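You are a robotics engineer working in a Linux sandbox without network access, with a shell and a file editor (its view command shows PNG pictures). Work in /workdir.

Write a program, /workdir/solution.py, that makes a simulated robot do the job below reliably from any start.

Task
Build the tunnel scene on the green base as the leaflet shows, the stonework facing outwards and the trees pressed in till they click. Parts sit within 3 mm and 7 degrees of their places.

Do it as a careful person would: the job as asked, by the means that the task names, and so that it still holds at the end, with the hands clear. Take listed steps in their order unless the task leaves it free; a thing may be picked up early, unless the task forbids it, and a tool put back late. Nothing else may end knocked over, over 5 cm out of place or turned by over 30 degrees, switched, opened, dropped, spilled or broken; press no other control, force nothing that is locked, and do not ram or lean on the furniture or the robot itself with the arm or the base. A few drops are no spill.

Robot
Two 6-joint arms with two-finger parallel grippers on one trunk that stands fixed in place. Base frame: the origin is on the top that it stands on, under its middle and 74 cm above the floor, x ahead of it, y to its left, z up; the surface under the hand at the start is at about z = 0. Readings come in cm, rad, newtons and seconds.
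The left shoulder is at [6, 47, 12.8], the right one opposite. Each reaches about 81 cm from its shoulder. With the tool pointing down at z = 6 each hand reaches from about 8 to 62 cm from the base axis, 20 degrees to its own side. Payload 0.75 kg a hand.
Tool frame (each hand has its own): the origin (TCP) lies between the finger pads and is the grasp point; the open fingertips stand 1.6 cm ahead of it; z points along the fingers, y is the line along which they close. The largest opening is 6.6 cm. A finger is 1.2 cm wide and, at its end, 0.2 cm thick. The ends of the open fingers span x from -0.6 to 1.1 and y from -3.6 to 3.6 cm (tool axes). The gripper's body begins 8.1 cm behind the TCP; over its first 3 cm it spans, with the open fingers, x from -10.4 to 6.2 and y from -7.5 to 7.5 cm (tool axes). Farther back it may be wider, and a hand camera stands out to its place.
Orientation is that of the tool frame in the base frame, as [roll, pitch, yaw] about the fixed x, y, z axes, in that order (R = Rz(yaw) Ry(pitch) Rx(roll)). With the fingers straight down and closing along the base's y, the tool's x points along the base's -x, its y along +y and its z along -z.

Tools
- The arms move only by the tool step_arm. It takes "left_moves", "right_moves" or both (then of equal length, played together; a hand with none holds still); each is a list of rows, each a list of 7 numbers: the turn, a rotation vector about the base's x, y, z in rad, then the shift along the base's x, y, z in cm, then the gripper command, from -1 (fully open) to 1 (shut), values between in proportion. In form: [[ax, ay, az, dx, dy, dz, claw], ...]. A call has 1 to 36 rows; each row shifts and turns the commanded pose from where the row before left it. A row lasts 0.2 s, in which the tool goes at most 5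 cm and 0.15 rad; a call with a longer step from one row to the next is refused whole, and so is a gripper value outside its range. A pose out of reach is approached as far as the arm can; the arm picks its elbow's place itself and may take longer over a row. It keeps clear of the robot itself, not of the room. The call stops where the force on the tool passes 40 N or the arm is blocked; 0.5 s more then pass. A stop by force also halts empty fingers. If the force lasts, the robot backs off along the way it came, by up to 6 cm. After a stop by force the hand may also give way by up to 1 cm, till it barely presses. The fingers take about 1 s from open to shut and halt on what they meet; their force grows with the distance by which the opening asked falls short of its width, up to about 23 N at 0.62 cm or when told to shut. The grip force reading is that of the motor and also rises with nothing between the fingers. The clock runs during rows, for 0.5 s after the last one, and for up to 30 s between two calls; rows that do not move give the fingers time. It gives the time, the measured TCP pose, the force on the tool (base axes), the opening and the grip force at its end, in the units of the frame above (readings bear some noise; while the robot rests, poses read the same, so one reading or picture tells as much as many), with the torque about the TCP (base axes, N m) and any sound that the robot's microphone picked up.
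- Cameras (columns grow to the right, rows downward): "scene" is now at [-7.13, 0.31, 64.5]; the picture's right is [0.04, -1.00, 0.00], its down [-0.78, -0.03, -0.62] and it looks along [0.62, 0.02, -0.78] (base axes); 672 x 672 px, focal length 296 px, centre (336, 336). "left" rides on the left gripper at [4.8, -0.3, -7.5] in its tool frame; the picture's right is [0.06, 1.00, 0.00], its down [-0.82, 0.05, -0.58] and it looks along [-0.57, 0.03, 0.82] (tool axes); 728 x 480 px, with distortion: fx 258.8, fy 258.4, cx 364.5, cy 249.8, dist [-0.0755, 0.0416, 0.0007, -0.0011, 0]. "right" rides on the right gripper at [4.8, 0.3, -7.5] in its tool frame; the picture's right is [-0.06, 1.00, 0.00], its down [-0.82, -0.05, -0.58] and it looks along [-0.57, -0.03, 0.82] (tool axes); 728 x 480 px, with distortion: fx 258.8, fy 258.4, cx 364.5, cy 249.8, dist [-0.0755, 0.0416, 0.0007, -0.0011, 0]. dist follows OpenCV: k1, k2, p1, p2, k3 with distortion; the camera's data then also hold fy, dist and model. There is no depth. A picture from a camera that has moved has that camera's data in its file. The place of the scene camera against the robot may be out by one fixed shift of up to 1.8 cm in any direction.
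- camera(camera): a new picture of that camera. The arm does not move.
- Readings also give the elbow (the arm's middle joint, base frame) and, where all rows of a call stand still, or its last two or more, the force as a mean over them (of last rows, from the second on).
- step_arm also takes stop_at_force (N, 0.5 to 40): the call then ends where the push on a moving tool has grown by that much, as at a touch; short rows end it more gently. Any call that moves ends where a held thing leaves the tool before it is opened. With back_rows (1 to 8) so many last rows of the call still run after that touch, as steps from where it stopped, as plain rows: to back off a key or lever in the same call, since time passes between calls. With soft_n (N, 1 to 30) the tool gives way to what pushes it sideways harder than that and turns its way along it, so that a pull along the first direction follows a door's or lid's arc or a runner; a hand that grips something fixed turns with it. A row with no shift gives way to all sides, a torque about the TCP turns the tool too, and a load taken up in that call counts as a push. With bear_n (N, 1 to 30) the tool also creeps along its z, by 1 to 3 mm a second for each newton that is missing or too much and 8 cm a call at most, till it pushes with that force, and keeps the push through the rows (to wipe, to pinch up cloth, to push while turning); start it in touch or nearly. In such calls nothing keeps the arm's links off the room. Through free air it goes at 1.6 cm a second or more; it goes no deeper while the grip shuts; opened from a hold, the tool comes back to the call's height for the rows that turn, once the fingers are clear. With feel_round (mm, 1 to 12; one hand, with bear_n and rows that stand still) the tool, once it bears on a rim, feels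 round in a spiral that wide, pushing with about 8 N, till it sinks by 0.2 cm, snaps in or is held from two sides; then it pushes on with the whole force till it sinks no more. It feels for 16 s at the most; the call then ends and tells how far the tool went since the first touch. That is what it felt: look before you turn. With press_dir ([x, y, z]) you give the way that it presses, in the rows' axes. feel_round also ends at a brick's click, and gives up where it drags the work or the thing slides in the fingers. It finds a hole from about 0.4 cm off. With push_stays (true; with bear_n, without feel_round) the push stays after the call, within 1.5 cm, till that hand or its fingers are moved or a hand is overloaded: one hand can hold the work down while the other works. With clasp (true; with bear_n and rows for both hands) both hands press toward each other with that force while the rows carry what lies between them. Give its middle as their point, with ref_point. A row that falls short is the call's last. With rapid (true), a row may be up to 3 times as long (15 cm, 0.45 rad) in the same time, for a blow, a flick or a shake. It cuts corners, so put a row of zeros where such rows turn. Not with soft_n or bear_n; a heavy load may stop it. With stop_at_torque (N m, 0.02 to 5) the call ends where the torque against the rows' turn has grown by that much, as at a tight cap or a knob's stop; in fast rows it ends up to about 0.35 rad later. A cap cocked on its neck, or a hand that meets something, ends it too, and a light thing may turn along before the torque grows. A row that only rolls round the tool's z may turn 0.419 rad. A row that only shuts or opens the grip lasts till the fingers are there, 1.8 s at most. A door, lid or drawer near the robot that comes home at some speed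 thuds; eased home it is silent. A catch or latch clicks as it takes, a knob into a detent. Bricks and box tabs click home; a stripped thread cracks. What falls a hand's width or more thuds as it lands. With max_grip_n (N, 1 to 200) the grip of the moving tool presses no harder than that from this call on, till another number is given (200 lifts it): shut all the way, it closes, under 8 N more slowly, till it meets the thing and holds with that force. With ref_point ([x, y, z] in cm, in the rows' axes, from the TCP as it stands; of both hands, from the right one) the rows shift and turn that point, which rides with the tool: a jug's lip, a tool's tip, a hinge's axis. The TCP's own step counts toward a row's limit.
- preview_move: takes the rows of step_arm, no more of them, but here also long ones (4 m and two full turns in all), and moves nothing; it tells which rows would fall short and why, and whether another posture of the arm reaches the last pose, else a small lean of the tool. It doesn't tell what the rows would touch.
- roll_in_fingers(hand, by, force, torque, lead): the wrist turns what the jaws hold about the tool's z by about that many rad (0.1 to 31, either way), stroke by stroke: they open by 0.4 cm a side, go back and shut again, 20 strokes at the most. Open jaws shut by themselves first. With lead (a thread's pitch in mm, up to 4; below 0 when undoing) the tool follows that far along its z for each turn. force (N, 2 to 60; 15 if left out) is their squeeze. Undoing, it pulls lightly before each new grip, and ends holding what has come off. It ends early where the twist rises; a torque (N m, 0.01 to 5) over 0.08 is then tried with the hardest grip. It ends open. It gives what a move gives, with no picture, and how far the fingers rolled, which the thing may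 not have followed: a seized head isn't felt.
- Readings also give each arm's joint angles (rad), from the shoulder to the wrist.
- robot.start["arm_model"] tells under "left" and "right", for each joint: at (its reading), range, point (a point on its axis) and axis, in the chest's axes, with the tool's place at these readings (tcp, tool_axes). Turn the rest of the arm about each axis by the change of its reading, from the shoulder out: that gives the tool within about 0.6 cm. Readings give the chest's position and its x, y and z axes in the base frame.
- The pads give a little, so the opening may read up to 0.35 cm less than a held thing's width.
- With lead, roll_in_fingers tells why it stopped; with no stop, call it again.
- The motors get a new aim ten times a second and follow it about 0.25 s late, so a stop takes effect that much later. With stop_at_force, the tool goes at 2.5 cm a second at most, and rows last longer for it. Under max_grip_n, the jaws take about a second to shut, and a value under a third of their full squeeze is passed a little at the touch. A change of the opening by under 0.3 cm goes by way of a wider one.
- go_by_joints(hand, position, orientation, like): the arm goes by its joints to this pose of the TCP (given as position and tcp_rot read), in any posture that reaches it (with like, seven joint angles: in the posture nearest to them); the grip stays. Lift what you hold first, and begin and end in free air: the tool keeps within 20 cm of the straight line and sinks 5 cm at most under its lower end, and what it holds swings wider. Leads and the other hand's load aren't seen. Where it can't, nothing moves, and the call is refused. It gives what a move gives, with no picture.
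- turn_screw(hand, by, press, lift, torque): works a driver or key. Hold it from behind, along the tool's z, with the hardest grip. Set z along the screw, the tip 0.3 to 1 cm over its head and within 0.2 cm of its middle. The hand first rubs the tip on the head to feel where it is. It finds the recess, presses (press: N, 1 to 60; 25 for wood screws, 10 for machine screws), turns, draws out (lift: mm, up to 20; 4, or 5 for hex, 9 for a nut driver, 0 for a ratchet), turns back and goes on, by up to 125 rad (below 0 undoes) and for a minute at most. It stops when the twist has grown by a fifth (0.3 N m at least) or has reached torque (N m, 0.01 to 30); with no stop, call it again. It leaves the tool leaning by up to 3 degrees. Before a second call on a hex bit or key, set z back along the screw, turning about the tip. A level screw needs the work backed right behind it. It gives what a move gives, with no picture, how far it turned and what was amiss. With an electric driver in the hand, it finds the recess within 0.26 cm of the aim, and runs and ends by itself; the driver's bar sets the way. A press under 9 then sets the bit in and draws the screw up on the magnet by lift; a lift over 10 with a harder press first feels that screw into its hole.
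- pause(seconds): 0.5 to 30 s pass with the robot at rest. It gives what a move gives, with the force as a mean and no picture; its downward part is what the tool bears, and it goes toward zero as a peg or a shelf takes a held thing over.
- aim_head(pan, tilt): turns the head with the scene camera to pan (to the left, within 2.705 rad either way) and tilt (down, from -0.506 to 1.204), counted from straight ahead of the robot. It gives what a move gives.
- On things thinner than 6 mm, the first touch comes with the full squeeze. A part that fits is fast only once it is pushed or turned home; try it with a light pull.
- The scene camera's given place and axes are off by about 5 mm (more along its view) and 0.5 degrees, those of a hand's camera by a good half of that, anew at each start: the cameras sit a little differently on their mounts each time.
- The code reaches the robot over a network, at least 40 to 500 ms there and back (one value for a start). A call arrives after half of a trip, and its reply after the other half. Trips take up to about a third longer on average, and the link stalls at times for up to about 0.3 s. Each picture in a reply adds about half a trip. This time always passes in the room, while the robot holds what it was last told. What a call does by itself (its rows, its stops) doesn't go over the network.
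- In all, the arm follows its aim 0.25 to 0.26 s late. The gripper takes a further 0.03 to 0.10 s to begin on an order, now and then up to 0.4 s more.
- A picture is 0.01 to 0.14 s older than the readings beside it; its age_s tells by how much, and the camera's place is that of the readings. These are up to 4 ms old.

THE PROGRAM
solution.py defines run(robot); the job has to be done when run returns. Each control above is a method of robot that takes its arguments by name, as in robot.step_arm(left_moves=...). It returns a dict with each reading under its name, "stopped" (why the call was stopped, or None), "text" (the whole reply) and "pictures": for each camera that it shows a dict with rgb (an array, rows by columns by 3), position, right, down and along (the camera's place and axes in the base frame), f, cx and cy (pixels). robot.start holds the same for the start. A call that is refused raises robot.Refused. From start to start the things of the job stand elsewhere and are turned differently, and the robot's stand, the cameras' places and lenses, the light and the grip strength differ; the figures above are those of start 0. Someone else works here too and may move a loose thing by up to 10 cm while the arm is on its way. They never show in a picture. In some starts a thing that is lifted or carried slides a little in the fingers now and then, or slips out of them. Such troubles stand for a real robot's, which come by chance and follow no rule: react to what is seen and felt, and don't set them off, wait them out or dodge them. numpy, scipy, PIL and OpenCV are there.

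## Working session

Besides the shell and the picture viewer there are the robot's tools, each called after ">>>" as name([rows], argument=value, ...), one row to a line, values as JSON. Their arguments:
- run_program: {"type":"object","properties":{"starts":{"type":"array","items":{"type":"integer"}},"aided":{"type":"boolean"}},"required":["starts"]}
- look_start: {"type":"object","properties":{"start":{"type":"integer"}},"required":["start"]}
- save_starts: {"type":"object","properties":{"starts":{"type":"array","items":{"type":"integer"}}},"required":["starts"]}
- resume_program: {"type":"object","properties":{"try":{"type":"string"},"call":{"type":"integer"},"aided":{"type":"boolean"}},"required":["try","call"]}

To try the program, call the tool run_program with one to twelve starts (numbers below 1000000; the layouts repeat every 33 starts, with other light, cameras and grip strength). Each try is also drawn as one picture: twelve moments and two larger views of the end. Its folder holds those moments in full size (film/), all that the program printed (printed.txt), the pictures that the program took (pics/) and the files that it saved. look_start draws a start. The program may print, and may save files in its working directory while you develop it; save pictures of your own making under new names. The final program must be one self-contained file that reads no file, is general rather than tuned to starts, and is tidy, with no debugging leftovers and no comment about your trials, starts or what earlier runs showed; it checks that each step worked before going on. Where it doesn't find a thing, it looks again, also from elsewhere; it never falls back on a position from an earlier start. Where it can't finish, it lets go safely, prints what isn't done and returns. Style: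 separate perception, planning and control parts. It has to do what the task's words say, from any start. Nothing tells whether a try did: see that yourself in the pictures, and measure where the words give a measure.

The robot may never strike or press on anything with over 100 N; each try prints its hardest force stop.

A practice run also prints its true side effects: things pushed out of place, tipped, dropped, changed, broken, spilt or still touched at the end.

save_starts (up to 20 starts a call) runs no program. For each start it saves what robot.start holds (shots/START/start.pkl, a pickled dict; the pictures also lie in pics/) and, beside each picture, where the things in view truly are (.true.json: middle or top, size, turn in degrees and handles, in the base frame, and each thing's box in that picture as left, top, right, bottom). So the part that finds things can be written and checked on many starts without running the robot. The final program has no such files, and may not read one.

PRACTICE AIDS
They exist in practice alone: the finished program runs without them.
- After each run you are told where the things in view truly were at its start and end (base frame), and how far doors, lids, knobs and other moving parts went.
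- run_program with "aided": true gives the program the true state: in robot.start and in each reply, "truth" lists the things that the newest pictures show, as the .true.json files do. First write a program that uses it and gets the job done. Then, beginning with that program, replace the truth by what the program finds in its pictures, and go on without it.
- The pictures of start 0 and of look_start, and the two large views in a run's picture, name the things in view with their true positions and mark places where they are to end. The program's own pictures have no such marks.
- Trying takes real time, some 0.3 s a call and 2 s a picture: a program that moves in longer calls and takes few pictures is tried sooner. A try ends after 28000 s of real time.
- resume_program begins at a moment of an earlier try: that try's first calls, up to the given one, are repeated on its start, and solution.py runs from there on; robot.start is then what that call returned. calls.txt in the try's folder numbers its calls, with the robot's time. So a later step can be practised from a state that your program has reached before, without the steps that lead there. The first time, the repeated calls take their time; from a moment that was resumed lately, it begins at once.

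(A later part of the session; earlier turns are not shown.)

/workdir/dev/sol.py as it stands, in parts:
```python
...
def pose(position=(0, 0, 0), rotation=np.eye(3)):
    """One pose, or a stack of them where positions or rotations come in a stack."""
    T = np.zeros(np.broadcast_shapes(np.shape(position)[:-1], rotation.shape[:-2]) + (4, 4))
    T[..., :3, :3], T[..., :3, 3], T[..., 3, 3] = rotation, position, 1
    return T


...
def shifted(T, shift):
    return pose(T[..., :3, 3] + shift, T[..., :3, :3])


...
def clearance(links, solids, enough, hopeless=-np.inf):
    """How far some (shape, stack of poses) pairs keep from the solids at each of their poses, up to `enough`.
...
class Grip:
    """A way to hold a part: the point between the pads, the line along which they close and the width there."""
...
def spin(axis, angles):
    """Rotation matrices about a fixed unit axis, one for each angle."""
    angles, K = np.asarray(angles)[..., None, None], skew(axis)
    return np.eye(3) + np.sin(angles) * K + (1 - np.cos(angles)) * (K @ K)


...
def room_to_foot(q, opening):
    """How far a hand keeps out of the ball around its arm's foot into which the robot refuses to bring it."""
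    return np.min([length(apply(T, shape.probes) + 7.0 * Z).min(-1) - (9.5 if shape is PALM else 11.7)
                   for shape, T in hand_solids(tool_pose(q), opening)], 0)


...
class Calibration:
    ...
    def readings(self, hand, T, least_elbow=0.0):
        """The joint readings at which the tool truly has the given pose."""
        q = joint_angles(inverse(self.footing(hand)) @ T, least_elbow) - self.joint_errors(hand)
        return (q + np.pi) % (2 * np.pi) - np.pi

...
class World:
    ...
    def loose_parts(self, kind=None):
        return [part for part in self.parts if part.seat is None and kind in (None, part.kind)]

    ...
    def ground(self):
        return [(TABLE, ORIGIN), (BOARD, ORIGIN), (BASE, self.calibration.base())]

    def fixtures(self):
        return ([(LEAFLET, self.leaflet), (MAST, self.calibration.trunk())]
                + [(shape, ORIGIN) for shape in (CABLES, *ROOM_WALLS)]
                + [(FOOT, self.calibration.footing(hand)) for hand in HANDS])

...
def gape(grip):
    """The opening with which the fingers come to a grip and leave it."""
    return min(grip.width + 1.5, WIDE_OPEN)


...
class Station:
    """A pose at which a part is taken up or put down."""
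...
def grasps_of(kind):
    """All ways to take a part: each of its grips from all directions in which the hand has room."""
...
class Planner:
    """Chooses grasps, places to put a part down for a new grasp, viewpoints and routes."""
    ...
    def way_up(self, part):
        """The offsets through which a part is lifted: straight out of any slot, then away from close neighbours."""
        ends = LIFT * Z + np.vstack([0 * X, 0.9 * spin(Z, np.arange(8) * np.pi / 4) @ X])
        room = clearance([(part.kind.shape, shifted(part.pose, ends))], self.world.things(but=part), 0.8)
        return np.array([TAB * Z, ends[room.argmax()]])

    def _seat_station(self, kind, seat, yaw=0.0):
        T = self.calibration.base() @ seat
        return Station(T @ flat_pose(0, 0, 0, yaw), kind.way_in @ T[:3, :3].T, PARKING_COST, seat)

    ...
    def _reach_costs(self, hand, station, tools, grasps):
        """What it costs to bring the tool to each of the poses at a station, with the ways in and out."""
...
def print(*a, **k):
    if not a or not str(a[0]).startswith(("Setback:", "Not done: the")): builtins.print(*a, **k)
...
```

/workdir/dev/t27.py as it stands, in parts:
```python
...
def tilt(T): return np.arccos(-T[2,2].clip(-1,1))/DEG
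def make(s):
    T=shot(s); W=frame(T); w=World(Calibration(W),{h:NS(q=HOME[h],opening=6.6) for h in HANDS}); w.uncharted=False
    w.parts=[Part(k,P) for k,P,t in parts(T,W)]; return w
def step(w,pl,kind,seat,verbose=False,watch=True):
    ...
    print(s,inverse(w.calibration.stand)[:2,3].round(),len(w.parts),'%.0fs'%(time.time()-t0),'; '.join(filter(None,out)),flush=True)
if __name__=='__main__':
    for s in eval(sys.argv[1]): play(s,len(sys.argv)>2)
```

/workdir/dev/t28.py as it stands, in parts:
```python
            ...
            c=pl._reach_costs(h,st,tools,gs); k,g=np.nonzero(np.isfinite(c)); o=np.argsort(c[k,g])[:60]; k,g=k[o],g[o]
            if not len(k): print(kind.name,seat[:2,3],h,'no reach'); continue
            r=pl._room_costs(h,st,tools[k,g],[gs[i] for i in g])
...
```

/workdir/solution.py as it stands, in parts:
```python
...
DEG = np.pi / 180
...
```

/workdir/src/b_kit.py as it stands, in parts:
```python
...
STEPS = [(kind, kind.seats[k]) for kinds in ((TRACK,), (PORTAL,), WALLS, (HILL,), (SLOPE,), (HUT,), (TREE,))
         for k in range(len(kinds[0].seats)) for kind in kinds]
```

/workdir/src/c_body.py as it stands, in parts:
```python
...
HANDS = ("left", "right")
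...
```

```bash
cd /workdir; cat src/c_body.py | cut -c1-190; cat dev/t38.py; cat dev/truth.py
```

```text
# ======================================================================================
# The robot's body
# ======================================================================================

HANDS = ("left", "right")
SHOULDER = {"left": pose((6, 47, 12.8)), "right": pose((6, -47, 12.8))}
CAMERA_MOUNT = {"left": pose((4.75, -0.29, -7.515), turn((-0.4900, -0.4616, 1.4595))),
                "right": pose((4.75, 0.29, -7.515), turn((-0.4690, -0.4978, 1.5744)))}
ELBOW, FOREARM, WRIST_TO_TCP = np.array([5.955, 0, 30.005]), 30.0, 19.976
JOINT_LOW = np.array([-2.9, -0.9, 0.42, -2.6, 0.25, -3.05])
JOINT_HIGH = np.array([2.9, 1.2, 3.05, 2.6, 2.13, 3.05])
WIDE_OPEN, SHUT = 6.6, 0.2
PAD_X, FINGERTIP = 0.32, 1.63


def spin(axis, angles):
    """Rotation matrices about a fixed unit axis, one for each angle."""
    angles, K = np.asarray(angles)[..., None, None], skew(axis)
    return np.eye(3) + np.sin(angles) * K + (1 - np.cos(angles)) * (K @ K)


def link_poses(q):
    """Upper arm, forearm and tool as seen from the shoulder, for one set of joint angles or many."""
    upper = spin(Z, q[..., 0]) @ spin(Y, q[..., 1])
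    fore = upper @ spin(Y, q[..., 2]) @ spin(Z, q[..., 3])
    tool = fore @ spin(Y, q[..., 4]) @ spin(Z, q[..., 5])
    elbow = upper @ ELBOW
    tcp = elbow + FOREARM * fore[..., 2] + WRIST_TO_TCP * tool[..., 2]
    return pose(0 * elbow, upper), pose(elbow, fore), pose(tcp, tool)


def tool_pose(q):
    return link_poses(q)[2]


def joint_angles(T, least_elbow=0.0):
    """Joint angles for tool poses as seen from the shoulder; a far pose is neared as the elbow allows."""
    wrist = T[..., :3, 3] - WRIST_TO_TCP * T[..., :3, 2]
    upper, crook = length(ELBOW), np.arctan2(ELBOW[0], ELBOW[2])
    bend = np.arccos(np.clip(((wrist ** 2).sum(-1) - upper ** 2 - FOREARM ** 2) / (2 * upper * FOREARM), -1, 1))
    bend = np.maximum(bend, least_elbow - crook)
    waist = np.arctan2(wrist[..., 1], wrist[..., 0])
    shoulder = (np.arctan2(np.hypot(wrist[..., 0], wrist[..., 1]), wrist[..., 2]) - crook
                - np.arctan2(FOREARM * np.sin(bend), upper + FOREARM * np.cos(bend)))
    M = spin(Y, -shoulder - bend - crook) @ spin(Z, -waist) @ T[..., :3, :3]
    return np.stack([waist, shoulder, bend + crook, np.arctan2(M[..., 1, 2], M[..., 0, 2]),
                     np.arccos(np.clip(M[..., 2, 2], -1, 1)), np.arctan2(M[..., 2, 1], -M[..., 2, 0])], -1)


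def within_limits(q, margin=0.0):
    """Whether the joints are within their ranges, and the upper arm doesn't lean out over the table's side."""
    leaning = np.maximum(np.sin(margin - q[..., 1]), 0) * np.sin(q[..., 0])
    return ((q > JOINT_LOW + margin) & (q < JOINT_HIGH - margin)).all(-1) & (-0.55 < leaning) & (leaning < 0.34)


def finger_shape(side):
    """A finger of the shut gripper, in tool axes."""
    blade = np.vstack([box((-0.18, 0.825), (0, 0.182), (FINGERTIP, FINGERTIP))[::2],
                       box((-2.093, 2.165), (0.464, 2.479), (-4.5, -4.5))[::2]])
    bulge = [(1.818 + 1.039 * np.cos(a), -5.216 + 1.039 * np.sin(a)) for a in np.radians([-80, -40, 0, 20, 40, 60])]
    root = prism(bulge + [(1.965, -4.5), (-2.093, -4.5), (-2.3, -5.6), (-2.0, -6.3)], 1, 0.972) + 1.436 * Y
    slide = box((-2.6, 1.6), (0.4, 2.6), (-8, -6.2))
    return Shape([(ROBOT, corners * (1, side, 1)) for corners in (blade, root, slide)])


FINGERS = {side: finger_shape(side) for side in SIDES}
JAWS = Shape([(ROBOT, hull.points + side * WIDE_OPEN / 2 * Y) for side in SIDES for hull in FINGERS[side].hulls[:2]],
             spacing=0.2)
PALM = Shape([(ROBOT, box((-2.9, 1.6), 7.5, (-10.2, -6.6))), (ROBOT, box((1, 6.4), 1.3, (-9.8, -7.0))),
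              (ROBOT, prism([(-2.5, -10.5), (-8.6, -8.0), (-12.3, -12), (-12.3, -13.5), (-8, -15), (-2.5, -15)], 1, 2.4)),
              (ROBOT, box((-4.2, 3.2), 2.8, (-16, -8))), (ROBOT, lathe([(4.6, -23.5), (4.6, -15)], sides=8))],
             spacing=1.0)
UPPER_ARM_SHAPE = Shape([(ROBOT, box(3, 3, (0, 33))), (ROBOT, box(3.5, 5.8, (-4, 8))),
                         (ROBOT, box((-3, 9.5), 5.2, (26, 33.5)))], spacing=2.0)
FOREARM_SHAPE = Shape([(ROBOT, lathe([(5.5, -3), (5.5, 5), (3.6, 9)], sides=8)),
                       (ROBOT, lathe([(3.8, 5), (3.8, 32)], sides=8))], spacing=2.0)
FOOT = Shape([(ROBOT, lathe([(11.05, -12.8), (11.05, -11.8)], sides=8) @ turn(np.pi / 8 * Z)),
              (ROBOT, lathe([(7.0, -12), (6.8, -5.0)])), (ROBOT, lathe([(5.5, -5), (5.5, 2.5)])),
              (ROBOT, box((-20, 0), 5.5, (-12.8, -7.2)))], spacing=1.0)
MAST = Shape([(ROBOT, lathe([(5.2, 0), (5.2, 2), (4.0, 8.5)])),
              (ROBOT, np.vstack([lathe([(2, 4), (2, 10)], sides=8), lathe([(2, 66)], (-16.5, 0), sides=8)]))],
             spacing=1.0)


def hand_solids(T, opening):
    """The hand at one tool pose or many, as (shape, pose) pairs: two fingers, then the palm."""
    return [(FINGERS[side], T @ pose(side * opening / 2 * Y)) for side in SIDES] + [(PALM, T)]


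def room_to_foot(q, opening):
    """How far a hand keeps out of the ball around its arm's foot into which the robot refuses to bring it."""
    return np.min([length(apply(T, shape.probes) + 7.0 * Z).min(-1) - (9.5 if shape is PALM else 11.7)
                   for shape, T in hand_solids(tool_pose(q), opening)], 0)


def arm_solids(footing, q, opening):
    upper, fore, tool = (footing @ T for T in link_poses(q))
    return hand_solids(tool, opening) + [(FOREARM_SHAPE, fore), (UPPER_ARM_SHAPE, upper)]
"""t38.py run t kind: why a part can't be taken"""
from rp import *
R=Run(sys.argv[1])
w=R.world(min(R.tag('plan'),key=lambda e:abs(e['t']-float(sys.argv[2])))['world']); pl=Planner(w)
for p in w.loose_parts():
    k=p.kind
    if sys.argv[3] not in k.name: continue
    print(p.pose[:3,3],p.pose[:3,2],apply(p.pose,k.grips[0].point),w.calibration.footing('left')[:3,3])
    st=Station(p.pose,pl.way_up(p)[::-1],np.inf); G=grasps_of(k); twins = pose(rotation=spin(Z, np.arange(k.symmetry) * 2 * np.pi / k.symmetry)); tools=twins[:,None]@np.array([g.pose for g in G])
    for h in HANDS:
        c=pl._reach_costs(h,st,tools,G); a,i=np.nonzero(np.isfinite(c))
        if not len(i): continue
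        T=st.pose@tools[a,i]; leads,gapes=np.array([(G[j].lead,gape(G[j].grip)) for j in i]).T
        ways=np.concatenate([T@pose(-s*leads[:,None]*Z) for s in (0,.5,1)]+[shifted(T,st.way_in[0])]); q=w.calibration.readings(h,ways)
        arm=w.arm(h,q,np.tile(gapes,4)[:,None]); th=w.things(but=p)
        r=np.array([clearance(l,s,4,-9).reshape(4,-1).min(0) for l,s in ((arm[:2],th),(arm[:2],w.ground()),(arm[:2],w.fixtures()),(arm[2:3],w.fixtures()),(arm[3:4],w.fixtures()),(arm[2:4],th+w.ground()))]).T
        m=(r-(.15,-.3,.4,2.3,2.3,.8)).min(1); print(h,len(i),(m>0).sum())
        for j in np.argsort(-m)[:5]: print('  ',r[j],'cost %.1f tilt %.0f'%(c[a[j],i[j]],np.arccos(-T[j,2,2])/DEG),q[j])
from dv import *
K={'track':TRACK,'portal':PORTAL,'left-hand':WALLS[1],'right-hand':WALLS[0],'hill':HILL,'slope':SLOPE,'hut':HUT,'tree':TREE}
CZ={TRACK:0.5,PORTAL:3.0,WALLS[0]:1.5,WALLS[1]:1.5,HILL:4.0,SLOPE:2.75,HUT:1.35,TREE:2.7}
def frame(things):
    b=[t for t in things if 'base' in t['name']][0]; return inverse(flat_pose(*b['centre'][:2],3.3,-90*DEG))
def parts(things,W):
    """tilt direction is unknown: guessed"""
    out=[]
    for t in things:
        for k,kind in K.items():
            if k in t['name']: out.append((kind,W@pose(t['centre'],turn(t['yaw']*DEG*Z)@turn(t['tilt']*DEG*(Y if kind is HILL else X)))@pose(-CZ[kind]*Z),t['tilt']))
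    return out
def shot(s):
    T=[]
    for c in ('scene','left','right'):
        T+=[t for t in json.load(open(f'/workdir/shots/{s}/pics/000_{c}.true.json'))['things'] if not any(u['centre']==t['centre'] for u in T)]
    return T
```

```bash
cd /workdir/dev; cat > t48.py <<'E'
"""t48.py layout step: margins of each rule at the part and at the seat"""
from t27 import *
def margins(w,pl,h,part,st,tools,grasps):
    tools=st.pose@tools
    leads, gapes, widths = np.array([(g.lead, gape(g.grip), g.grip.width) for g in grasps]).T
    ways = [tools @ pose(-share * leads[:, None] * Z) for share in (0, 0.5, 1)]+[shifted(tools, o) for o in (0, *st.way_in)]
    q = w.calibration.readings(h, np.concatenate(ways))
    op = np.concatenate([gapes] * 3 + [widths - 0.6] * (len(ways) - 3))[:, None]
    arm, things = w.arm(h, q, op), w.things(but=part)
    f,b=arm[:2],arm[2:4]; n=len(ways)
    ft=clearance(f,things,4,-9).reshape(n,-1)
    return np.array([ft[:3].min(0),ft[3:].min(0)]+[clearance(l,s,4,-9).reshape(n,-1).min(0) for l,s in ((f,w.ground()),(f,w.fixtures()),(b,w.fixtures()),(b,things+w.ground()))]+[room_to_foot(q,op).reshape(n,-1).min(0)]).T
def report(w,pl,kind,seat,n=6):
    goal=pl._seat_station(kind,seat); G=grasps_of(kind)
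    twins = pose(rotation=spin(Z, np.arange(kind.symmetry) * 2 * np.pi / kind.symmetry)); tools=twins[:,None]@np.array([g.pose for g in G])
    print('open-things shut-things ground fix body-fix body-things foot')
    for p in w.loose_parts(kind):
        print(p.pose[:3,3],p.pose[:3,2])
        for name,st in (('part',Station(p.pose,pl.way_up(p)[::-1],np.inf)),('seat',goal)):
            for h in HANDS:
                c=pl._reach_costs(h,st,tools,G); a,i=np.nonzero(np.isfinite(c))
                if not len(i): print(name,h,'no reach'); continue
                k=np.argsort(c[a,i])[:600]; a,i=a[k],i[k]
                r=margins(w,pl,h,p,st,tools[a,i],[G[j] for j in i]); m=(r-(.15,.15,-.3,.3,1.4,.8,0)).min(1); print(name,h,len(i),(m>0).sum())
                for j in np.argsort(-m)[:n]:
                    T=st.pose@tools[a[j],i[j]]; print('  ',r[j],'g%d/%d cost %.1f tilt %.0f'%(i[j],kind.grips.index(G[i[j]].grip),c[a[j],i[j]],tilt(T)),w.calibration.readings(h,T))
if __name__=='__main__':
    w=make(int(sys.argv[1])); pl=Planner(w); n=int(sys.argv[2])
    for kind,seat in STEPS[:n]: step(w,pl,kind,seat,watch=False)
    report(w,pl,*STEPS[n],int(sys.argv[3]) if len(sys.argv)>3 else 5)
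E
./py t48.py 0 4 | cut -c1-150; ./py t48.py 6 14 4| cut -c1-150
```

```text
open-things shut-things ground fix body-fix body-things foot
[-20.5  -1.1  -1. ] [0. 0. 1.]
part left 155 103
   [ 2.118  2.42   1.686  4.     4.     4.    25.027] g291/3 cost 0.9 tilt 8 [-0.718  0.344  1.695  0.106  1.191 -2.333]
   [ 2.149  2.859  1.628  4.     4.     4.    25.825] g293/3 cost 1.1 tilt 15 [-0.765  0.406  1.613  0.194  1.311 -2.404]
   [ 2.064  2.848  1.629  4.     4.     3.244 26.414] g292/3 cost 0.7 tilt 15 [-0.775  0.421  1.594  0.192  1.316  0.73 ]
   [ 2.064  2.765  1.687  4.     4.     4.    25.838] g290/3 cost 0.5 tilt 8 [-0.729  0.357  1.676  0.105  1.197  0.799]
   [ 2.149  2.859  1.576  4.     4.     4.    26.625] g295/3 cost 1.4 tilt 23 [-0.806  0.475  1.53   0.271  1.433 -2.455]
part right 10 0
   [ 1.193  1.193  0.647  4.     4.    -0.002 43.677] g111/1 cost 5.4 tilt 52 [ 1.001  1.116  0.584  0.691  0.736 -0.922]
   [ 0.746  0.746  0.397  4.     4.    -0.166 42.824] g207/2 cost 4.1 tilt 52 [ 0.993  1.063  0.699  0.743  0.695 -0.993]
   [ 0.296  0.296  0.388  4.     4.    -1.075 40.753] g209/2 cost 4.2 tilt 60 [ 0.978  1.021  0.862  1.085  0.579 -1.333]
   [ 0.897  0.897  0.838  4.     4.    -1.083 42.041] g17/0 cost 4.4 tilt 60 [ 0.994  1.095  0.698  0.964  0.613 -1.182]
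   [ 0.697  0.697  0.638  4.     4.    -1.336 41.517] g113/1 cost 4.1 tilt 60 [ 0.986  1.057  0.781  1.023  0.594 -1.255]
seat left 41 0
   [-0.283 -0.332  0.396  4.     4.     0.595 44.425] g472/4 cost 5.3 tilt 30 [-0.782  0.921  0.76  -0.408  1.108  0.908]
   [-0.688 -0.238  0.312  4.     4.     0.163 42.854] g470/4 cost 4.3 tilt 38 [-0.751  0.849  0.951 -0.581  0.946  1.071]
   [ 0.698 -0.176  1.497  4.     4.    -0.252 42.601] g375/3 cost 3.1 tilt 38 [-1.1    0.916  0.798  0.629  1.173  1.867]
   [-0.341 -0.279  0.396  4.     4.    -0.303 40.191] g473/4 cost 5.0 tilt 30 [-0.775  0.901  0.81  -0.416  1.084 -2.213]
   [-0.685 -0.573  0.322  4.     4.    -0.68  40.526] g468/4 cost 4.6 tilt 45 [-0.722  0.809  1.09  -0.797  0.836  1.278]
seat right 74 0
   [ 0.908  0.136  0.828  4.     4.     0.773 42.353] g188/1 cost 1.4 tilt 15 [ 0.878  0.832  0.852 -0.209  1.294  0.919]
   [ 0.884  0.081  0.829  4.     4.     0.771 39.16 ] g189/1 cost 1.5 tilt 15 [ 0.887  0.813  0.893 -0.211  1.274 -2.209]
   [ 0.864  0.04   1.087  4.     4.     0.984 39.887] g95/0 cost 3.0 tilt 8 [ 0.86   0.878  0.744 -0.1    1.434 -2.272]
   [ 0.783  0.02   1.028  4.     4.     0.868 41.849] g92/0 cost 1.0 tilt 15 [ 0.889  0.805  0.896 -0.211  1.279  0.934]
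   [ 0.779 -0.023  1.029  4.     4.     1.    38.784] g93/0 cost 1.2 tilt 15 [ 0.898  0.787  0.935 -0.214  1.261 -2.194]
[-20.5  -6.1  -1. ] [0. 0. 1.]
part left 160 102
   [ 2.064  2.765  1.687  4.     4.     4.    22.192] g290/3 cost 0.5 tilt 8 [-0.814  0.254  1.837  0.098  1.148  0.712]
   [ 2.064  2.42   1.686  4.     4.     4.    21.679] g291/3 cost 0.9 tilt 8 [-0.803  0.24   1.856  0.1    1.143 -2.42 ]
   [ 2.064  2.859  1.628  4.     4.     4.    22.561] g293/3 cost 1.1 tilt 15 [-0.85   0.305  1.774  0.18   1.265 -2.492]
   [ 2.069  2.859  1.576  4.     4.     4.    23.311] g295/3 cost 1.4 tilt 23 [-0.891  0.377  1.692  0.247  1.389 -2.545]
   [ 2.064  2.848  1.629  4.     4.     2.647 22.829] g292/3 cost 0.7 tilt 15 [-0.86   0.321  1.756  0.178  1.269  0.641]
part right 23 4
   [ 1.979  2.083  0.866  4.     4.     1.45  44.388] g13/0 cost 5.1 tilt 45 [ 1.097  1.08   0.58   0.462  0.81  -0.679]
   [ 1.632  1.769  0.666  4.     4.     1.125 43.767] g109/1 cost 3.3 tilt 45 [ 1.091  1.027  0.691  0.493  0.761 -0.724]
   [ 1.979  2.298  1.447  4.     4.     1.043 42.719] g303/3 cost 4.0 tilt 52 [ 1.09   1.037  0.714  0.66   0.641 -0.864]
   [ 1.192  1.684  0.416  4.     4.     1.043 42.94 ] g205/2 cost 3.0 tilt 45 [ 1.083  0.98   0.791  0.528  0.718 -0.772]
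   [ 1.591  1.669  0.847  4.     4.     0.678 41.719] g15/0 cost 3.1 tilt 52 [ 1.082  0.992  0.823  0.724  0.597 -0.945]
seat left 41 0
   [-0.283 -0.332  0.396  4.     4.     0.595 44.425] g472/4 cost 5.3 tilt 30 [-0.782  0.921  0.76  -0.408  1.108  0.908]
   [-0.688 -0.238  0.312  4.     4.     0.163 42.854] g470/4 cost 4.3 tilt 38 [-0.751  0.849  0.951 -0.581  0.946  1.071]
   [ 0.698 -0.176  1.497  4.     4.    -0.252 42.601] g375/3 cost 3.1 tilt 38 [-1.1    0.916  0.798  0.629  1.173  1.867]
   [-0.341 -0.279  0.396  4.     4.    -0.303 40.191] g473/4 cost 5.0 tilt 30 [-0.775  0.901  0.81  -0.416  1.084 -2.213]
   [-0.685 -0.573  0.322  4.     4.    -0.68  40.526] g468/4 cost 4.6 tilt 45 [-0.722  0.809  1.09  -0.797  0.836  1.278]
seat right 74 0
   [ 0.908  0.136  0.828  4.     4.     0.773 42.353] g188/1 cost 1.4 tilt 15 [ 0.878  0.832  0.852 -0.209  1.294  0.919]
   [ 0.884  0.081  0.829  4.     4.     0.771 39.16 ] g189/1 cost 1.5 tilt 15 [ 0.887  0.813  0.893 -0.211  1.274 -2.209]
   [ 0.864  0.04   1.087  4.     4.     0.984 39.887] g95/0 cost 3.0 tilt 8 [ 0.86   0.878  0.744 -0.1    1.434 -2.272]
   [ 0.783  0.02   1.028  4.     4.     0.868 41.849] g92/0 cost 1.0 tilt 15 [ 0.889  0.805  0.896 -0.211  1.279  0.934]
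   [ 0.779 -0.023  1.029  4.     4.     1.    38.784] g93/0 cost 1.2 tilt 15 [ 0.898  0.787  0.935 -0.214  1.261 -2.194]
open-things shut-things ground fix body-fix body-things foot
[-17.027 -21.662  -1.518] [ 0.751  0.652 -0.105]
part left 456 0
   [ 4.     4.    -0.331  4.     4.     4.    11.126] g71/0 cost 0.7 tilt 15 [-1.433  0.12   2.204  0.287  0.957  2.412]
   [ 4.     4.    -0.331  4.     4.     4.    11.126] g26/0 cost 0.7 tilt 15 [-1.433  0.12   2.204  0.287  0.957  2.412]
   [ 4.     4.    -0.331  4.     4.     4.    14.644] g70/0 cost 0.3 tilt 15 [-1.423  0.134  2.183  0.287  0.962 -0.718]
   [ 4.     4.    -0.331  4.     4.     4.    14.644] g27/0 cost 0.3 tilt 15 [-1.423  0.134  2.183  0.287  0.962 -0.718]
part right 110 0
   [ 4.     4.    -0.317  4.     4.     0.727 39.139] g14/0 cost 2.2 tilt 46 [ 1.295  0.867  1.102  0.818  0.684 -1.592]
   [ 4.     4.    -0.317  4.     4.     0.727 39.139] g83/0 cost 2.2 tilt 46 [ 1.295  0.867  1.102  0.818  0.684 -1.592]
   [ 4.     4.    -0.407  4.     4.     1.365 40.627] g16/0 cost 1.7 tilt 39 [ 1.33   0.876  1.024  0.549  0.731 -1.332]
   [ 4.     4.    -0.407  4.     4.     1.365 40.627] g81/0 cost 1.7 tilt 39 [ 1.33   0.876  1.024  0.549  0.731 -1.332]
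seat left 600 500
   [ 3.019  3.876  2.792  4.     4.     4.    18.07 ] g82/0 cost 2.8 tilt 52 [-1.42   0.18   2.18   1.157  1.028 -2.192]
   [ 3.019  3.876  2.792  4.     4.     4.    18.07 ] g15/0 cost 2.8 tilt 52 [-1.42   0.18   2.18   1.157  1.028 -2.192]
   [ 2.894  3.161  2.81   4.     4.     4.    10.517] g12/0 cost 2.2 tilt 45 [-1.248 -0.033  2.402  1.331  0.503  1.285]
   [ 2.894  3.161  2.81   4.     4.     4.    10.517] g85/0 cost 2.2 tilt 45 [-1.248 -0.033  2.402  1.331  0.503  1.285]
seat right 128 44
   [ 2.232  2.788  2.807  4.     4.     2.79  44.766] g84/0 cost 6.0 tilt 45 [ 1.448  1.025  0.59  -0.756  1.27   1.323]
   [ 2.232  2.788  2.807  4.     4.     2.79  44.766] g13/0 cost 6.0 tilt 45 [ 1.448  1.025  0.59  -0.756  1.27   1.323]
   [ 2.117  2.844  2.81   4.     4.     2.79  43.886] g85/0 cost 4.9 tilt 45 [ 1.455  1.014  0.627 -0.763  1.256 -1.794]
   [ 2.117  2.844  2.81   4.     4.     2.79  43.886] g12/0 cost 4.9 tilt 45 [ 1.455  1.014  0.627 -0.763  1.256 -1.794]
```

```bash
cd /workdir/dev; cat > t49.py <<'E'
from t48 import *
w=make(int(sys.argv[1])); pl=Planner(w)
for kind,seat in STEPS[:4]: step(w,pl,kind,seat,watch=False)
kind,seat=STEPS[4]
kind.grips[:]=kind.grips[:3]+[Grip((2.0,0,0.7),Y,0.6,0.8),Grip((0.8,0,1.4),Y,0.6,0.8),Grip((0.3,0,1.7),Y,0.6,0.8),Grip((-0.5,0,2.2),Y,0.6,0.8)]; grasps_of.cache_clear()
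G=grasps_of(kind); st=pl._seat_station(kind,seat); tools=np.array([g.pose for g in G]); h='right'
T=st.pose@tools; ok=np.nonzero(-T[:,2,2]>np.cos(32*DEG))[0]
r=margins(w,pl,h,w.loose_parts(kind)[0],st,tools[ok],[G[j] for j in ok]); c=pl._reach_costs(h,st,tools[None],G)[0]
for j,m in zip(ok,r):
    if T[j,1,2]>-0.01 and m[1]>0.05: print(G[j].grip.point,'tilt %.0f'%tilt(T[j]),'x%+.0f'%T[j,1,0],m[[0,1,2,5]],'cost %.1f'%c[j],w.calibration.readings(h,np.array([T[j],shifted(T[j],st.way_in[0]),T[j]@pose(-G[j].lead*Z)]))[:,2])
E
./py t49.py 0; grep -n "wall" /workdir/runs/017_start132/trace.txt | cut -c1-170 | head -30
```

```text
(-0.5, 0, 1.4) tilt 0 x-1 [0.532 0.399 1.146 1.087] cost inf [0.196 0.196 0.196]
(-0.5, 0, 1.4) tilt 0 x+1 [0.62  0.201 1.15  0.898] cost inf [0.428 0.196 0.196]
(-0.5, 0, 1.4) tilt 8 x-1 [0.871 0.111 1.086 0.94 ] cost inf [0.69  0.484 0.601]
(0.3, 0, 1.2) tilt 0 x-1 [0.638 0.377 0.84  1.149] cost inf [0.196 0.196 0.196]
(0.3, 0, 1.2) tilt 0 x+1 [0.688 0.508 0.932 1.051] cost inf [0.196 0.196 0.196]
(0.3, 0, 1.2) tilt 22 x-1 [ 0.812  0.064  0.776 -0.185] cost 1.0 [1.017 0.917 1.016]
(0.3, 0, 1.2) tilt 15 x-1 [0.908 0.136 0.828 0.773] cost 1.4 [0.852 0.718 0.821]
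(0.3, 0, 1.2) tilt 15 x+1 [0.884 0.081 0.829 0.771] cost 1.5 [0.893 0.77  0.865]
(0.3, 0, 1.2) tilt 8 x-1 [0.963 0.182 0.886 0.919] cost inf [0.622 0.343 0.532]
(0.3, 0, 1.2) tilt 8 x+1 [0.943 0.179 0.887 0.793] cost inf [0.684 0.477 0.607]
(1.2, 0, 0.95) tilt 0 x-1 [0.659 0.72  0.477 1.001] cost inf [0.196 0.196 0.196]
(1.2, 0, 0.95) tilt 0 x+1 [0.766 0.766 0.567 0.9  ] cost inf [0.196 0.196 0.196]
(1.2, 0, 0.95) tilt 30 x-1 [ 0.834  0.113  0.481 -1.   ] cost 1.5 [1.114 1.031 1.143]
(1.2, 0, 0.95) tilt 30 x+1 [ 0.83   0.075  0.483 -1.324] cost 1.7 [1.142 1.063 1.17 ]
(1.2, 0, 0.95) tilt 22 x-1 [ 0.926  0.164  0.526 -0.32 ] cost 1.4 [0.975 0.871 0.979]
(1.2, 0, 0.95) tilt 22 x+1 [0.92  0.112 0.528 0.002] cost 1.6 [1.01  0.911 1.013]
(1.2, 0, 0.95) tilt 15 x-1 [1.001 0.164 0.578 0.552] cost 2.2 [0.797 0.649 0.772]
(1.2, 0, 0.95) tilt 15 x+1 [0.991 0.164 0.579 0.584] cost 2.1 [0.843 0.708 0.82 ]
(1.2, 0, 0.95) tilt 8 x-1 [1.13  0.614 0.636 1.   ] cost inf [0.528 0.196 0.423]
(1.2, 0, 0.95) tilt 8 x+1 [1.027 0.599 0.637 0.778] cost inf [0.605 0.295 0.525]
(2.0, 0, 0.7) tilt 0 x-1 [0.778 0.778 0.132 0.896] cost inf [0.196 0.196 0.196]
(2.0, 0, 0.7) tilt 0 x+1 [0.967 0.967 0.22  0.841] cost inf [0.196 0.196 0.196]
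(2.0, 0, 0.7) tilt 30 x-1 [ 0.945  0.164  0.231 -1.   ] cost 1.5 [1.082 0.997 1.113]
(2.0, 0, 0.7) tilt 30 x+1 [ 0.92   0.1    0.233 -1.543] cost 1.7 [1.111 1.03  1.141]
(2.0, 0, 0.7) tilt 22 x-1 [ 1.019  0.164  0.276 -0.501] cost 1.5 [0.936 0.826 0.944]
(2.0, 0, 0.7) tilt 22 x+1 [ 1.009  0.164  0.278 -0.566] cost 1.7 [0.973 0.87  0.98 ]
(2.0, 0, 0.7) tilt 15 x-1 [1.075 0.558 0.328 0.356] cost 3.1 [0.743 0.577 0.723]
(2.0, 0, 0.7) tilt 15 x+1 [1.062 0.411 0.329 0.511] cost 2.5 [0.794 0.647 0.775]
(2.0, 0, 0.7) tilt 8 x-1 [1.2   0.983 0.386 1.   ] cost inf [0.412 0.196 0.196]
(2.0, 0, 0.7) tilt 8 x+1 [1.15  0.861 0.387 0.696] cost inf [0.52  0.196 0.43 ]
(0.8, 0, 1.4) tilt 0 x-1 [0.586 0.549 0.957 1.003] cost inf [0.196 0.196 0.196]
(0.8, 0, 1.4) tilt 0 x+1 [0.739 0.646 1.05  0.899] cost inf [0.196 0.196 0.196]
(0.8, 0, 1.4) tilt 30 x-1 [ 0.815  0.072  0.931 -0.792] cost 1.5 [1.125 1.041 1.149]
(0.8, 0, 1.4) tilt 22 x-1 [0.908 0.12  0.976 0.015] cost 1.3 [0.988 0.884 0.99 ]
(0.8, 0, 1.4) tilt 22 x+1 [0.884 0.082 0.978 0.425] cost 1.6 [1.022 0.923 1.023]
(0.8, 0, 1.4) tilt 15 x-1 [0.963 0.18  1.028 0.932] cost 2.0 [0.814 0.669 0.789]
(0.8, 0, 1.4) tilt 15 x+1 [0.955 0.134 1.029 1.11 ] cost 2.0 [0.858 0.726 0.835]
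(0.8, 0, 1.4) tilt 8 x-1 [1.024 0.406 1.086 1.241] cost inf [0.559 0.196 0.471]
(0.8, 0, 1.4) tilt 8 x+1 [0.991 0.393 1.087 1.169] cost inf [0.631 0.367 0.56 ]
(0.3, 0, 1.7) tilt 0 x-1 [0.614 0.516 1.312 1.336] cost inf [0.196 0.196 0.196]
(0.3, 0, 1.7) tilt 0 x+1 [0.688 0.557 1.407 1.354] cost inf [0.196 0.196 0.196]
(0.3, 0, 1.7) tilt 22 x-1 [0.852 0.064 1.276 0.265] cost 1.3 [1.008 0.905 1.007]
(0.3, 0, 1.7) tilt 15 x-1 [0.926 0.136 1.328 1.12 ] cost 1.8 [0.84  0.701 0.814]
(0.3, 0, 1.7) tilt 15 x+1 [0.902 0.084 1.329 0.902] cost 1.8 [0.883 0.754 0.858]
(0.3, 0, 1.7) tilt 8 x-1 [0.963 0.388 1.386 0.919] cost inf [0.604 0.262 0.523]
(0.3, 0, 1.7) tilt 8 x+1 [0.955 0.226 1.387 1.045] cost inf [0.669 0.444 0.6  ]
(-0.5, 0, 2.2) tilt 0 x-1 [0.532 0.485 1.904 1.11 ] cost inf [0.196 0.196 0.196]
(-0.5, 0, 2.2) tilt 0 x+1 [0.62  0.296 1.95  1.236] cost inf [0.368 0.196 0.196]
(-0.5, 0, 2.2) tilt 8 x-1 [0.889 0.216 1.886 1.345] cost inf [0.665 0.43  0.589]
28:   92    found left-hand wall [  0.72 -10.66  -2.35] [-49.02 -26.66 165.14] agr 0.60 sup 0.78 spill 0.07 pat 0.33 ext 91
41:  138    found right-hand wall [-20.5   -6.06  -1.05] [ 1.06 -0.12 -0.73] agr 0.84 sup 0.92 spill 0.01 pat 0.97 ext 138
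42:  138    found right-hand wall [-20.51  -1.09  -1.06] [-0.04 -0.14 -0.26] agr 0.81 sup 0.90 spill 0.03 pat 1.22 ext 137
43:  138    found left-hand wall [-28.52  -1.08  -1.06] [0.12 0.04 0.72] agr 0.73 sup 0.89 spill 0.02 pat 1.00 ext 117
203:  536 plan right-hand wall [3.4  7.58] ('left', 0, 'from', array([-20.5 ,  -6.06,  -1.05]), 'to', array([-3.4 , -7.57,  0.02]), 'tilt 0', 'call', 256)
206:  543    measure right-hand wall [83] agr 0.80 sup 0.94 spill 0.01 pat 0.00 ext 46 [ 0.01 -0.02  0.    0.2   0.08 -0.  ]
212:  564    measure right-hand wall [84, 85] agr 0.72 sup 0.63 spill 0.00 pat 0.96 ext 90 [ 0.02  0.    0.11 -0.02  0.31  0.02]
217:  575    measure right-hand wall [86, 87] agr 0.76 sup 0.64 spill 0.00 pat 1.00 ext 88 [-0.01  0.02  0.01  0.16 -0.2  -0.07]
223:  583    measure right-hand wall [88, 89] agr 0.75 sup 0.64 spill 0.00 pat 1.00 ext 55 [-0.01  0.   -0.05 -0.29  0.06  0.09]
228:  590    measure right-hand wall [90, 91] agr 0.75 sup 0.93 spill 0.00 pat 0.63 ext 102 [ 0.    0.04 -0.08  0.42  0.64 -0.41]
231:  603 plan right-hand wall [3.4  7.58] ('right', 3, 'from', array([-3.38, -7.5 , -0.07]), 'to', array([3.4 , 7.6 , 0.01]), 'tilt 15', 'call', 292)
234:  610    measure right-hand wall [93] agr 0.91 sup 0.95 spill 0.00 pat 0.00 ext 41 [ 0.01  0.01  0.01 -0.09 -0.1  -0.14]
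240:  636    measure right-hand wall [94, 95] agr 0.72 sup 0.73 spill 0.05 pat 0.60 ext 90 [ 0.01 -0.03  0.08  0.04 -0.03 -0.02]
245:  642    measure right-hand wall [96, 97] agr 0.59 sup 0.78 spill 0.08 pat 0.71 ext 83 [ 0.   -0.01  0.05  0.01 -0.01 -0.01]
254:  673    measure right-hand wall [98, 99] agr 0.64 sup 0.79 spill 0.09 pat 0.61 ext 88 [ 0.   -0.01  0.02  0.16  0.    0.05]
255:  673 SETBACK the right-hand wall hasn't gone in 
256:  676 plan right-hand wall [3.4  7.58] ('right', 3, 'from', array([-3.37, -7.49, -0.06]), 'to', array([3.4 , 7.57, 0.01]), 'tilt 14', 'call', 328)
259:  689    measure right-hand wall [100, 101] agr 0.68 sup 0.79 spill 0.09 pat 0.43 ext 72 [-0.02  0.   -0.07 -0.25  0.   -0.08]
264:  700    measure right-hand wall [102, 103] agr 0.49 sup 0.82 spill 0.14 pat 0.82 ext 60 [ 0.01 -0.    0.01 -0.07  0.04  0.06]
272:  728    measure right-hand wall [104, 105] agr 0.50 sup 0.79 spill 0.17 pat 0.43 ext 70 [ 0.    0.02  0.02 -0.01 -0.02 -0.01]
273:  728 SETBACK the right-hand wall hasn't gone in 
274:  731 plan right-hand wall [3.4  7.58] ('right', 3, 'from', array([-3.37, -7.49, -0.06]), 'to', array([3.37, 7.56, 0.01]), 'tilt 15', 'call', 356)
277:  743    measure right-hand wall [106, 107] agr 0.74 sup 0.80 spill 0.03 pat 0.61 ext 88 [ 0.    0.01 -0.01 -0.23  0.    0.  ]
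282:  754    measure right-hand wall [108, 109] agr 0.62 sup 0.84 spill 0.09 pat 0.63 ext 72 [-0.    0.01  0.01  0.33 -0.01 -0.01]
289:  780    measure right-hand wall [110, 111] agr 0.60 sup 0.82 spill 0.13 pat 0.35 ext 81 [ 0.01 -0.    0.02  0.04 -0.01 -0.  ]
290:  780 SETBACK the right-hand wall hasn't gone in 
291:  784 plan right-hand wall [3.4  7.58] ('right', 3, 'from', array([-3.37, -7.49, -0.06]), 'to', array([ 3.4 , -7.59,  0.02]), 'tilt 15', 'call', 383)
294:  798    measure right-hand wall [112, 113] agr 0.75 sup 0.81 spill 0.02 pat 0.68 ext 83 [-0.01  0.01  0.   -0.05 -0.02 -0.03]
299:  804    measure right-hand wall [114, 115] agr 0.66 sup 0.83 spill 0.01 pat 0.64 ext 80 [-0.02 -0.02 -0.02 -0.08 -0.03 -0.1 ]
304:  811    measure right-hand wall [116, 117] agr 0.70 sup 0.78 spill 0.01 pat 0.23 ext 66 [ 0.01  0.01 -0.03  0.1   0.05  0.1 ]
```

```bash
cd /workdir/dev; cat rp.py; cat an7.py; sed -n 240,256p ../runs/017_start132/trace.txt | cut -c1-150; grep -n "plan.*wall\|SETBACK" ../runs/017_start132/trace.txt | cut -c1-170 | tail -12; ls ../runs | tr '\n' ' '
```

```text
"""replay helpers: rebuild pictures and worlds from a run's log"""
from dv import *
from truth import K,CZ,frame
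from types import SimpleNamespace as NS
import sol
class Run:
    def __init__(s,name):
        s.dir=name if name.startswith('/') else sorted(glob.glob('/workdir/runs/'+name.replace('_','_start')))[-1]; s.name=s.dir.split('/')[-1].replace('start','')
        s.log=pickle.load(open(s.dir+'/log.pkl','rb'))
        s.files={int(f.split('/')[-1].split('_')[0]):f for f in glob.glob(s.dir+'/pics/*.png')}
        fs=sorted(glob.glob(s.dir+'/pics/*.png'),key=lambda f:int(f.split('/')[-1].split('_')[0]))[3:]
        s.cam={e['n']:e for e in s.log if e['tag']=='call' and e['name']=='camera'}
        s.files=dict(zip(range(len(s.cam)-len(fs)+1,len(s.cam)+1),fs))
        s.placed={e['n']:e for e in s.log if e['tag']=='placed'}
        tr=s.log[0]['reply'].get('truth'); s.W=frame(tr) if tr else None
    def tag(s,t): return [e for e in s.log if e['tag']==t]
    def pic(s,n):
        e=s.placed[n]; assert e['name'] in s.files[n]; p=Picture(e['name'],{**s.cam[n]['reply']['pic'],'rgb':np.array(Image.open(s.files[n]).convert('RGB'))})
        p.n=n; p.pose=e['pose']; p.white=e['white']; p.robot_solids=[(SHAPES[i],T) for i,T in e['robot']]; return p
    def world(s,d):
        c=Calibration(d['stand']); c.state=d['state'].copy(); w=World(c,{h:NS(q=d['q'][h],opening=d['opening'][h]) for h in HANDS}); w.leaflet=d['leaflet']; w.uncharted=d['uncharted']
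        w.parts=[Part(KINDS[k],T,None if i is None else KINDS[k].seats[i]) for k,T,i in d['parts']]
        if d['hold']: h,i,g,T,l=d['hold']; w.hold=Hold(h,w.parts[i],Grasp(w.parts[i].kind.grips[min(g,len(w.parts[i].kind.grips)-1)],T,l))
        return w
    def truth(s,ns):
        """[(kind, centre in world, yaw in world, tilt)]"""
        out=[]
        for n in ns:
            for t in s.cam[n]['reply'].get('truth',[]):
                for k,kind in K.items():
                    c=apply(s.W,t['centre'])
                    if k in t['name'] and not any(o[0] is kind and length(o[1]-c)<.3 for o in out): out.append((kind,c,t['yaw']+90,t['tilt']))
        return out
    def err(s,kind,T,ns):
        c=apply(T,CZ[kind]*Z); L=[t for t in s.truth(ns) if t[0] is kind]
        if not L: return None
        t=min(L,key=lambda t:length(t[1]-c)); per=360/kind.symmetry; dy=(np.arctan2(T[1,0],T[0,0])/DEG-t[2]+per/2)%per-per/2
        return np.array([*(c-t[1]),dy*(kind is not TREE),np.arccos(T[2,2].clip(-1,1))/DEG-t[3]])
def runs(pat): 
    for d in sorted(glob.glob('/workdir/runs/'+pat.replace('_','_start')+('' if '_' in pat else '_*'))):
        if glob.glob(d+'/log.pkl'): yield Run(d)
def save(ims,cols,f='a'):
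    h,w=ims[0].shape[:2]; ims=ims+[0*ims[0]]*(-len(ims)%cols)
    Image.fromarray(np.vstack([np.hstack([cv2.resize(i,(w,h)) for i in ims[k:k+cols]]) for k in range(0,len(ims),cols)])).save(f'/workdir/v/{f}.png')
"""an7.py run kind: part foot (x,y,z in 0.1mm, base axes) and fingertip height over the ground after each call near the seat"""
from rp import *
for R in runs(sys.argv[1]):
    w=None; line=[]
    for e in R.log:
        if e['tag']=='measure':
            w2=R.world(e['world'])
            if w2.hold and e['result']: w=w2; w.hold.grasp.pose=inverse(e['result']['pose'])@w.tool(w.hold.hand)
            elif line and e['result'] and w:
                d=min([e['result']['pose'][:3,3]-(w2.calibration.base()@s)[:3,3] for s in k.seats],key=length); line.append('=> %d,%d,%d'%tuple(np.round(100*d))); w=None
        if e['tag']=='trim' and line: line=line[-1:]
        if e['tag']=='plan':
            if line: print(R.name[4:],h[0],'t%.0f'%e['t'],'floor %.2f tilt %.0f:'%(floor,tilt),' '.join(line))
            line=[]; w=None
        if e['tag']=='follow' and w and w.hold and e['hand']==w.hold.hand and sys.argv[2] in w.hold.part.kind.name:
            h=e['hand']; k=w.hold.part.kind
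            for q,mark in ((e['start'],'s'),(e['end'],'')):
                if mark and (not line or abs(q-last).max()<.003): continue
                tool=w.calibration.tool(h,q); T=tool@inverse(w.hold.grasp.pose); last=q
                d=min([T[:3,3]-(w.calibration.base()@s)[:3,3] for s in k.seats],key=length)
                if length(d)<k.depth+.8:
                    line.append(mark+'%d,%d,%d|'%tuple(np.round(100*d))); floor=d[2]-min(apply(P,s.corners)[:,2].min() for s,P in hand_solids(tool,4.9)[:2]); tilt=np.arccos(-tool[2,2])/DEG
  636    measure right-hand wall [94, 95] agr 0.72 sup 0.73 spill 0.05 pat 0.60 ext 90 [ 0.01 -0.03  0.08  0.04 -0.03 -0.02]
  638       trim 1 [ 0.05  0.01 -0.25  0.27 -0.18  0.07]
  642       lower 2 [0.24 0.32 0.05] [-1.8, -4.9, -1.8]
  642       pic 96 left [-11.08  16.81   9.32] [('base', 0.71, 355), ('board', 0.63, 181)]
  642       pic 97 right [ 3.46 -0.25 10.96] [('base', 0.78, 304), ('board', 0.62, 21)]
  642    measure right-hand wall [96, 97] agr 0.59 sup 0.78 spill 0.08 pat 0.71 ext 83 [ 0.   -0.01  0.05  0.01 -0.01 -0.01]
  655       trim 7 [-0.08 -0.1  -0.21  0.98 -0.71  0.22]
  660       press 3.5 [0.4  0.61 0.93]
  662       press 3.5 [0.48 0.65 0.8 ]
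  664       press 3.5 [0.53 0.65 0.8 ]
  669       wiggle 3.5 [0.62 0.63 0.79]
  673       wiggle 3.5 [0.56 0.6  0.79]
  673       pic 98 left [-11.11  16.79   9.37] [('base', 0.71, 356), ('board', 0.63, 183)]
  673       pic 99 right [ 3.77  0.02 10.47] [('base', 0.76, 282), ('board', 0.66, 22)]
  673    measure right-hand wall [98, 99] agr 0.64 sup 0.79 spill 0.09 pat 0.61 ext 88 [ 0.   -0.01  0.02  0.16  0.    0.05]
  673 SETBACK the right-hand wall hasn't gone in 
  676 plan right-hand wall [3.4  7.58] ('right', 3, 'from', array([-3.37, -7.49, -0.06]), 'to', array([3.4 , 7.57, 0.01]), 'tilt 14', 'call', 328)
337:  901 SETBACK the right-hand wall hasn't gone in 
338:  904 plan right-hand wall [3.4  7.58] ('right', 3, 'from', array([ 3.45, -7.65,  0.03]), 'to', array([3.41, 7.54, 0.01]), 'tilt 8', 'call', 443)
356:  952 SETBACK the right-hand wall hasn't gone in 
357:  955 plan right-hand wall [3.4  7.58] ('right', 3, 'from', array([ 3.45, -7.65,  0.03]), 'to', array([3.41, 7.53, 0.01]), 'tilt 7', 'call', 468)
373:  999 SETBACK the right-hand wall hasn't gone in 
374: 1002 plan right-hand wall [3.4  7.58] ('right', 3, 'from', array([ 3.45, -7.65,  0.03]), 'to', array([ 3.42, -7.63,  0.02]), 'tilt 7', 'call', 493)
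395: 1058 plan right-hand wall [3.4  7.58] ('right', 1, 'from', array([ 3.42, -7.61, -0.01]), 'to', array([3.4 , 7.48, 0.01]), 'tilt 15', 'call', 524)
453: 1200 plan left-hand wall [-3.4   7.58] ('left', 0, 'from', array([-28.52,  -1.08,  -1.06]), 'to', array([-3.38,  7.51,  0.01]), 'tilt 7', 'call', 589)
480: 1277 plan right-hand wall [-3.4  -7.58] ('left', 0, 'from', array([-20.51,  -1.09,  -1.06]), 'to', array([-3.38, -7.63,  0.02]), 'tilt 0', 'call', 630)
507: 1351 plan left-hand wall [ 3.4  -7.58] None
509: 1351 SETBACK no way is found to bring a left-hand wall to its seat 
515: 1361 plan left-hand wall [ 3.4  -7.58] ('left', 0, 'from', array([-28.55,  -6.11,  -0.99]), 'to', array([ 3.4 , -7.67,  0.03]), 'tilt 7', 'call', 673)
003_start4 004_start4 005_start23 005_start7 005_start9 006_start1 006_start18 006_start21 006_start28 007_start13 007_start2 007_start22 008_start100 008_start101 009_start0 009_start1 010_start0 010_start10 010_start15 011_start10 011_start15 011_start2 012_start1 012_start2 012_start3 012_start4 012_start5 012_start6 012_start7 012_start8 013_start4 014_start1 014_start25 015_start0 015_start18 016_start15 016_start19 016_start25 017_start132 017_start133 017_start137 017_start139 017_start142 017_start144 017_start145 017_start147 017_start154 017_start157 017_start158 017_start163 018_start7 019_start7 
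```

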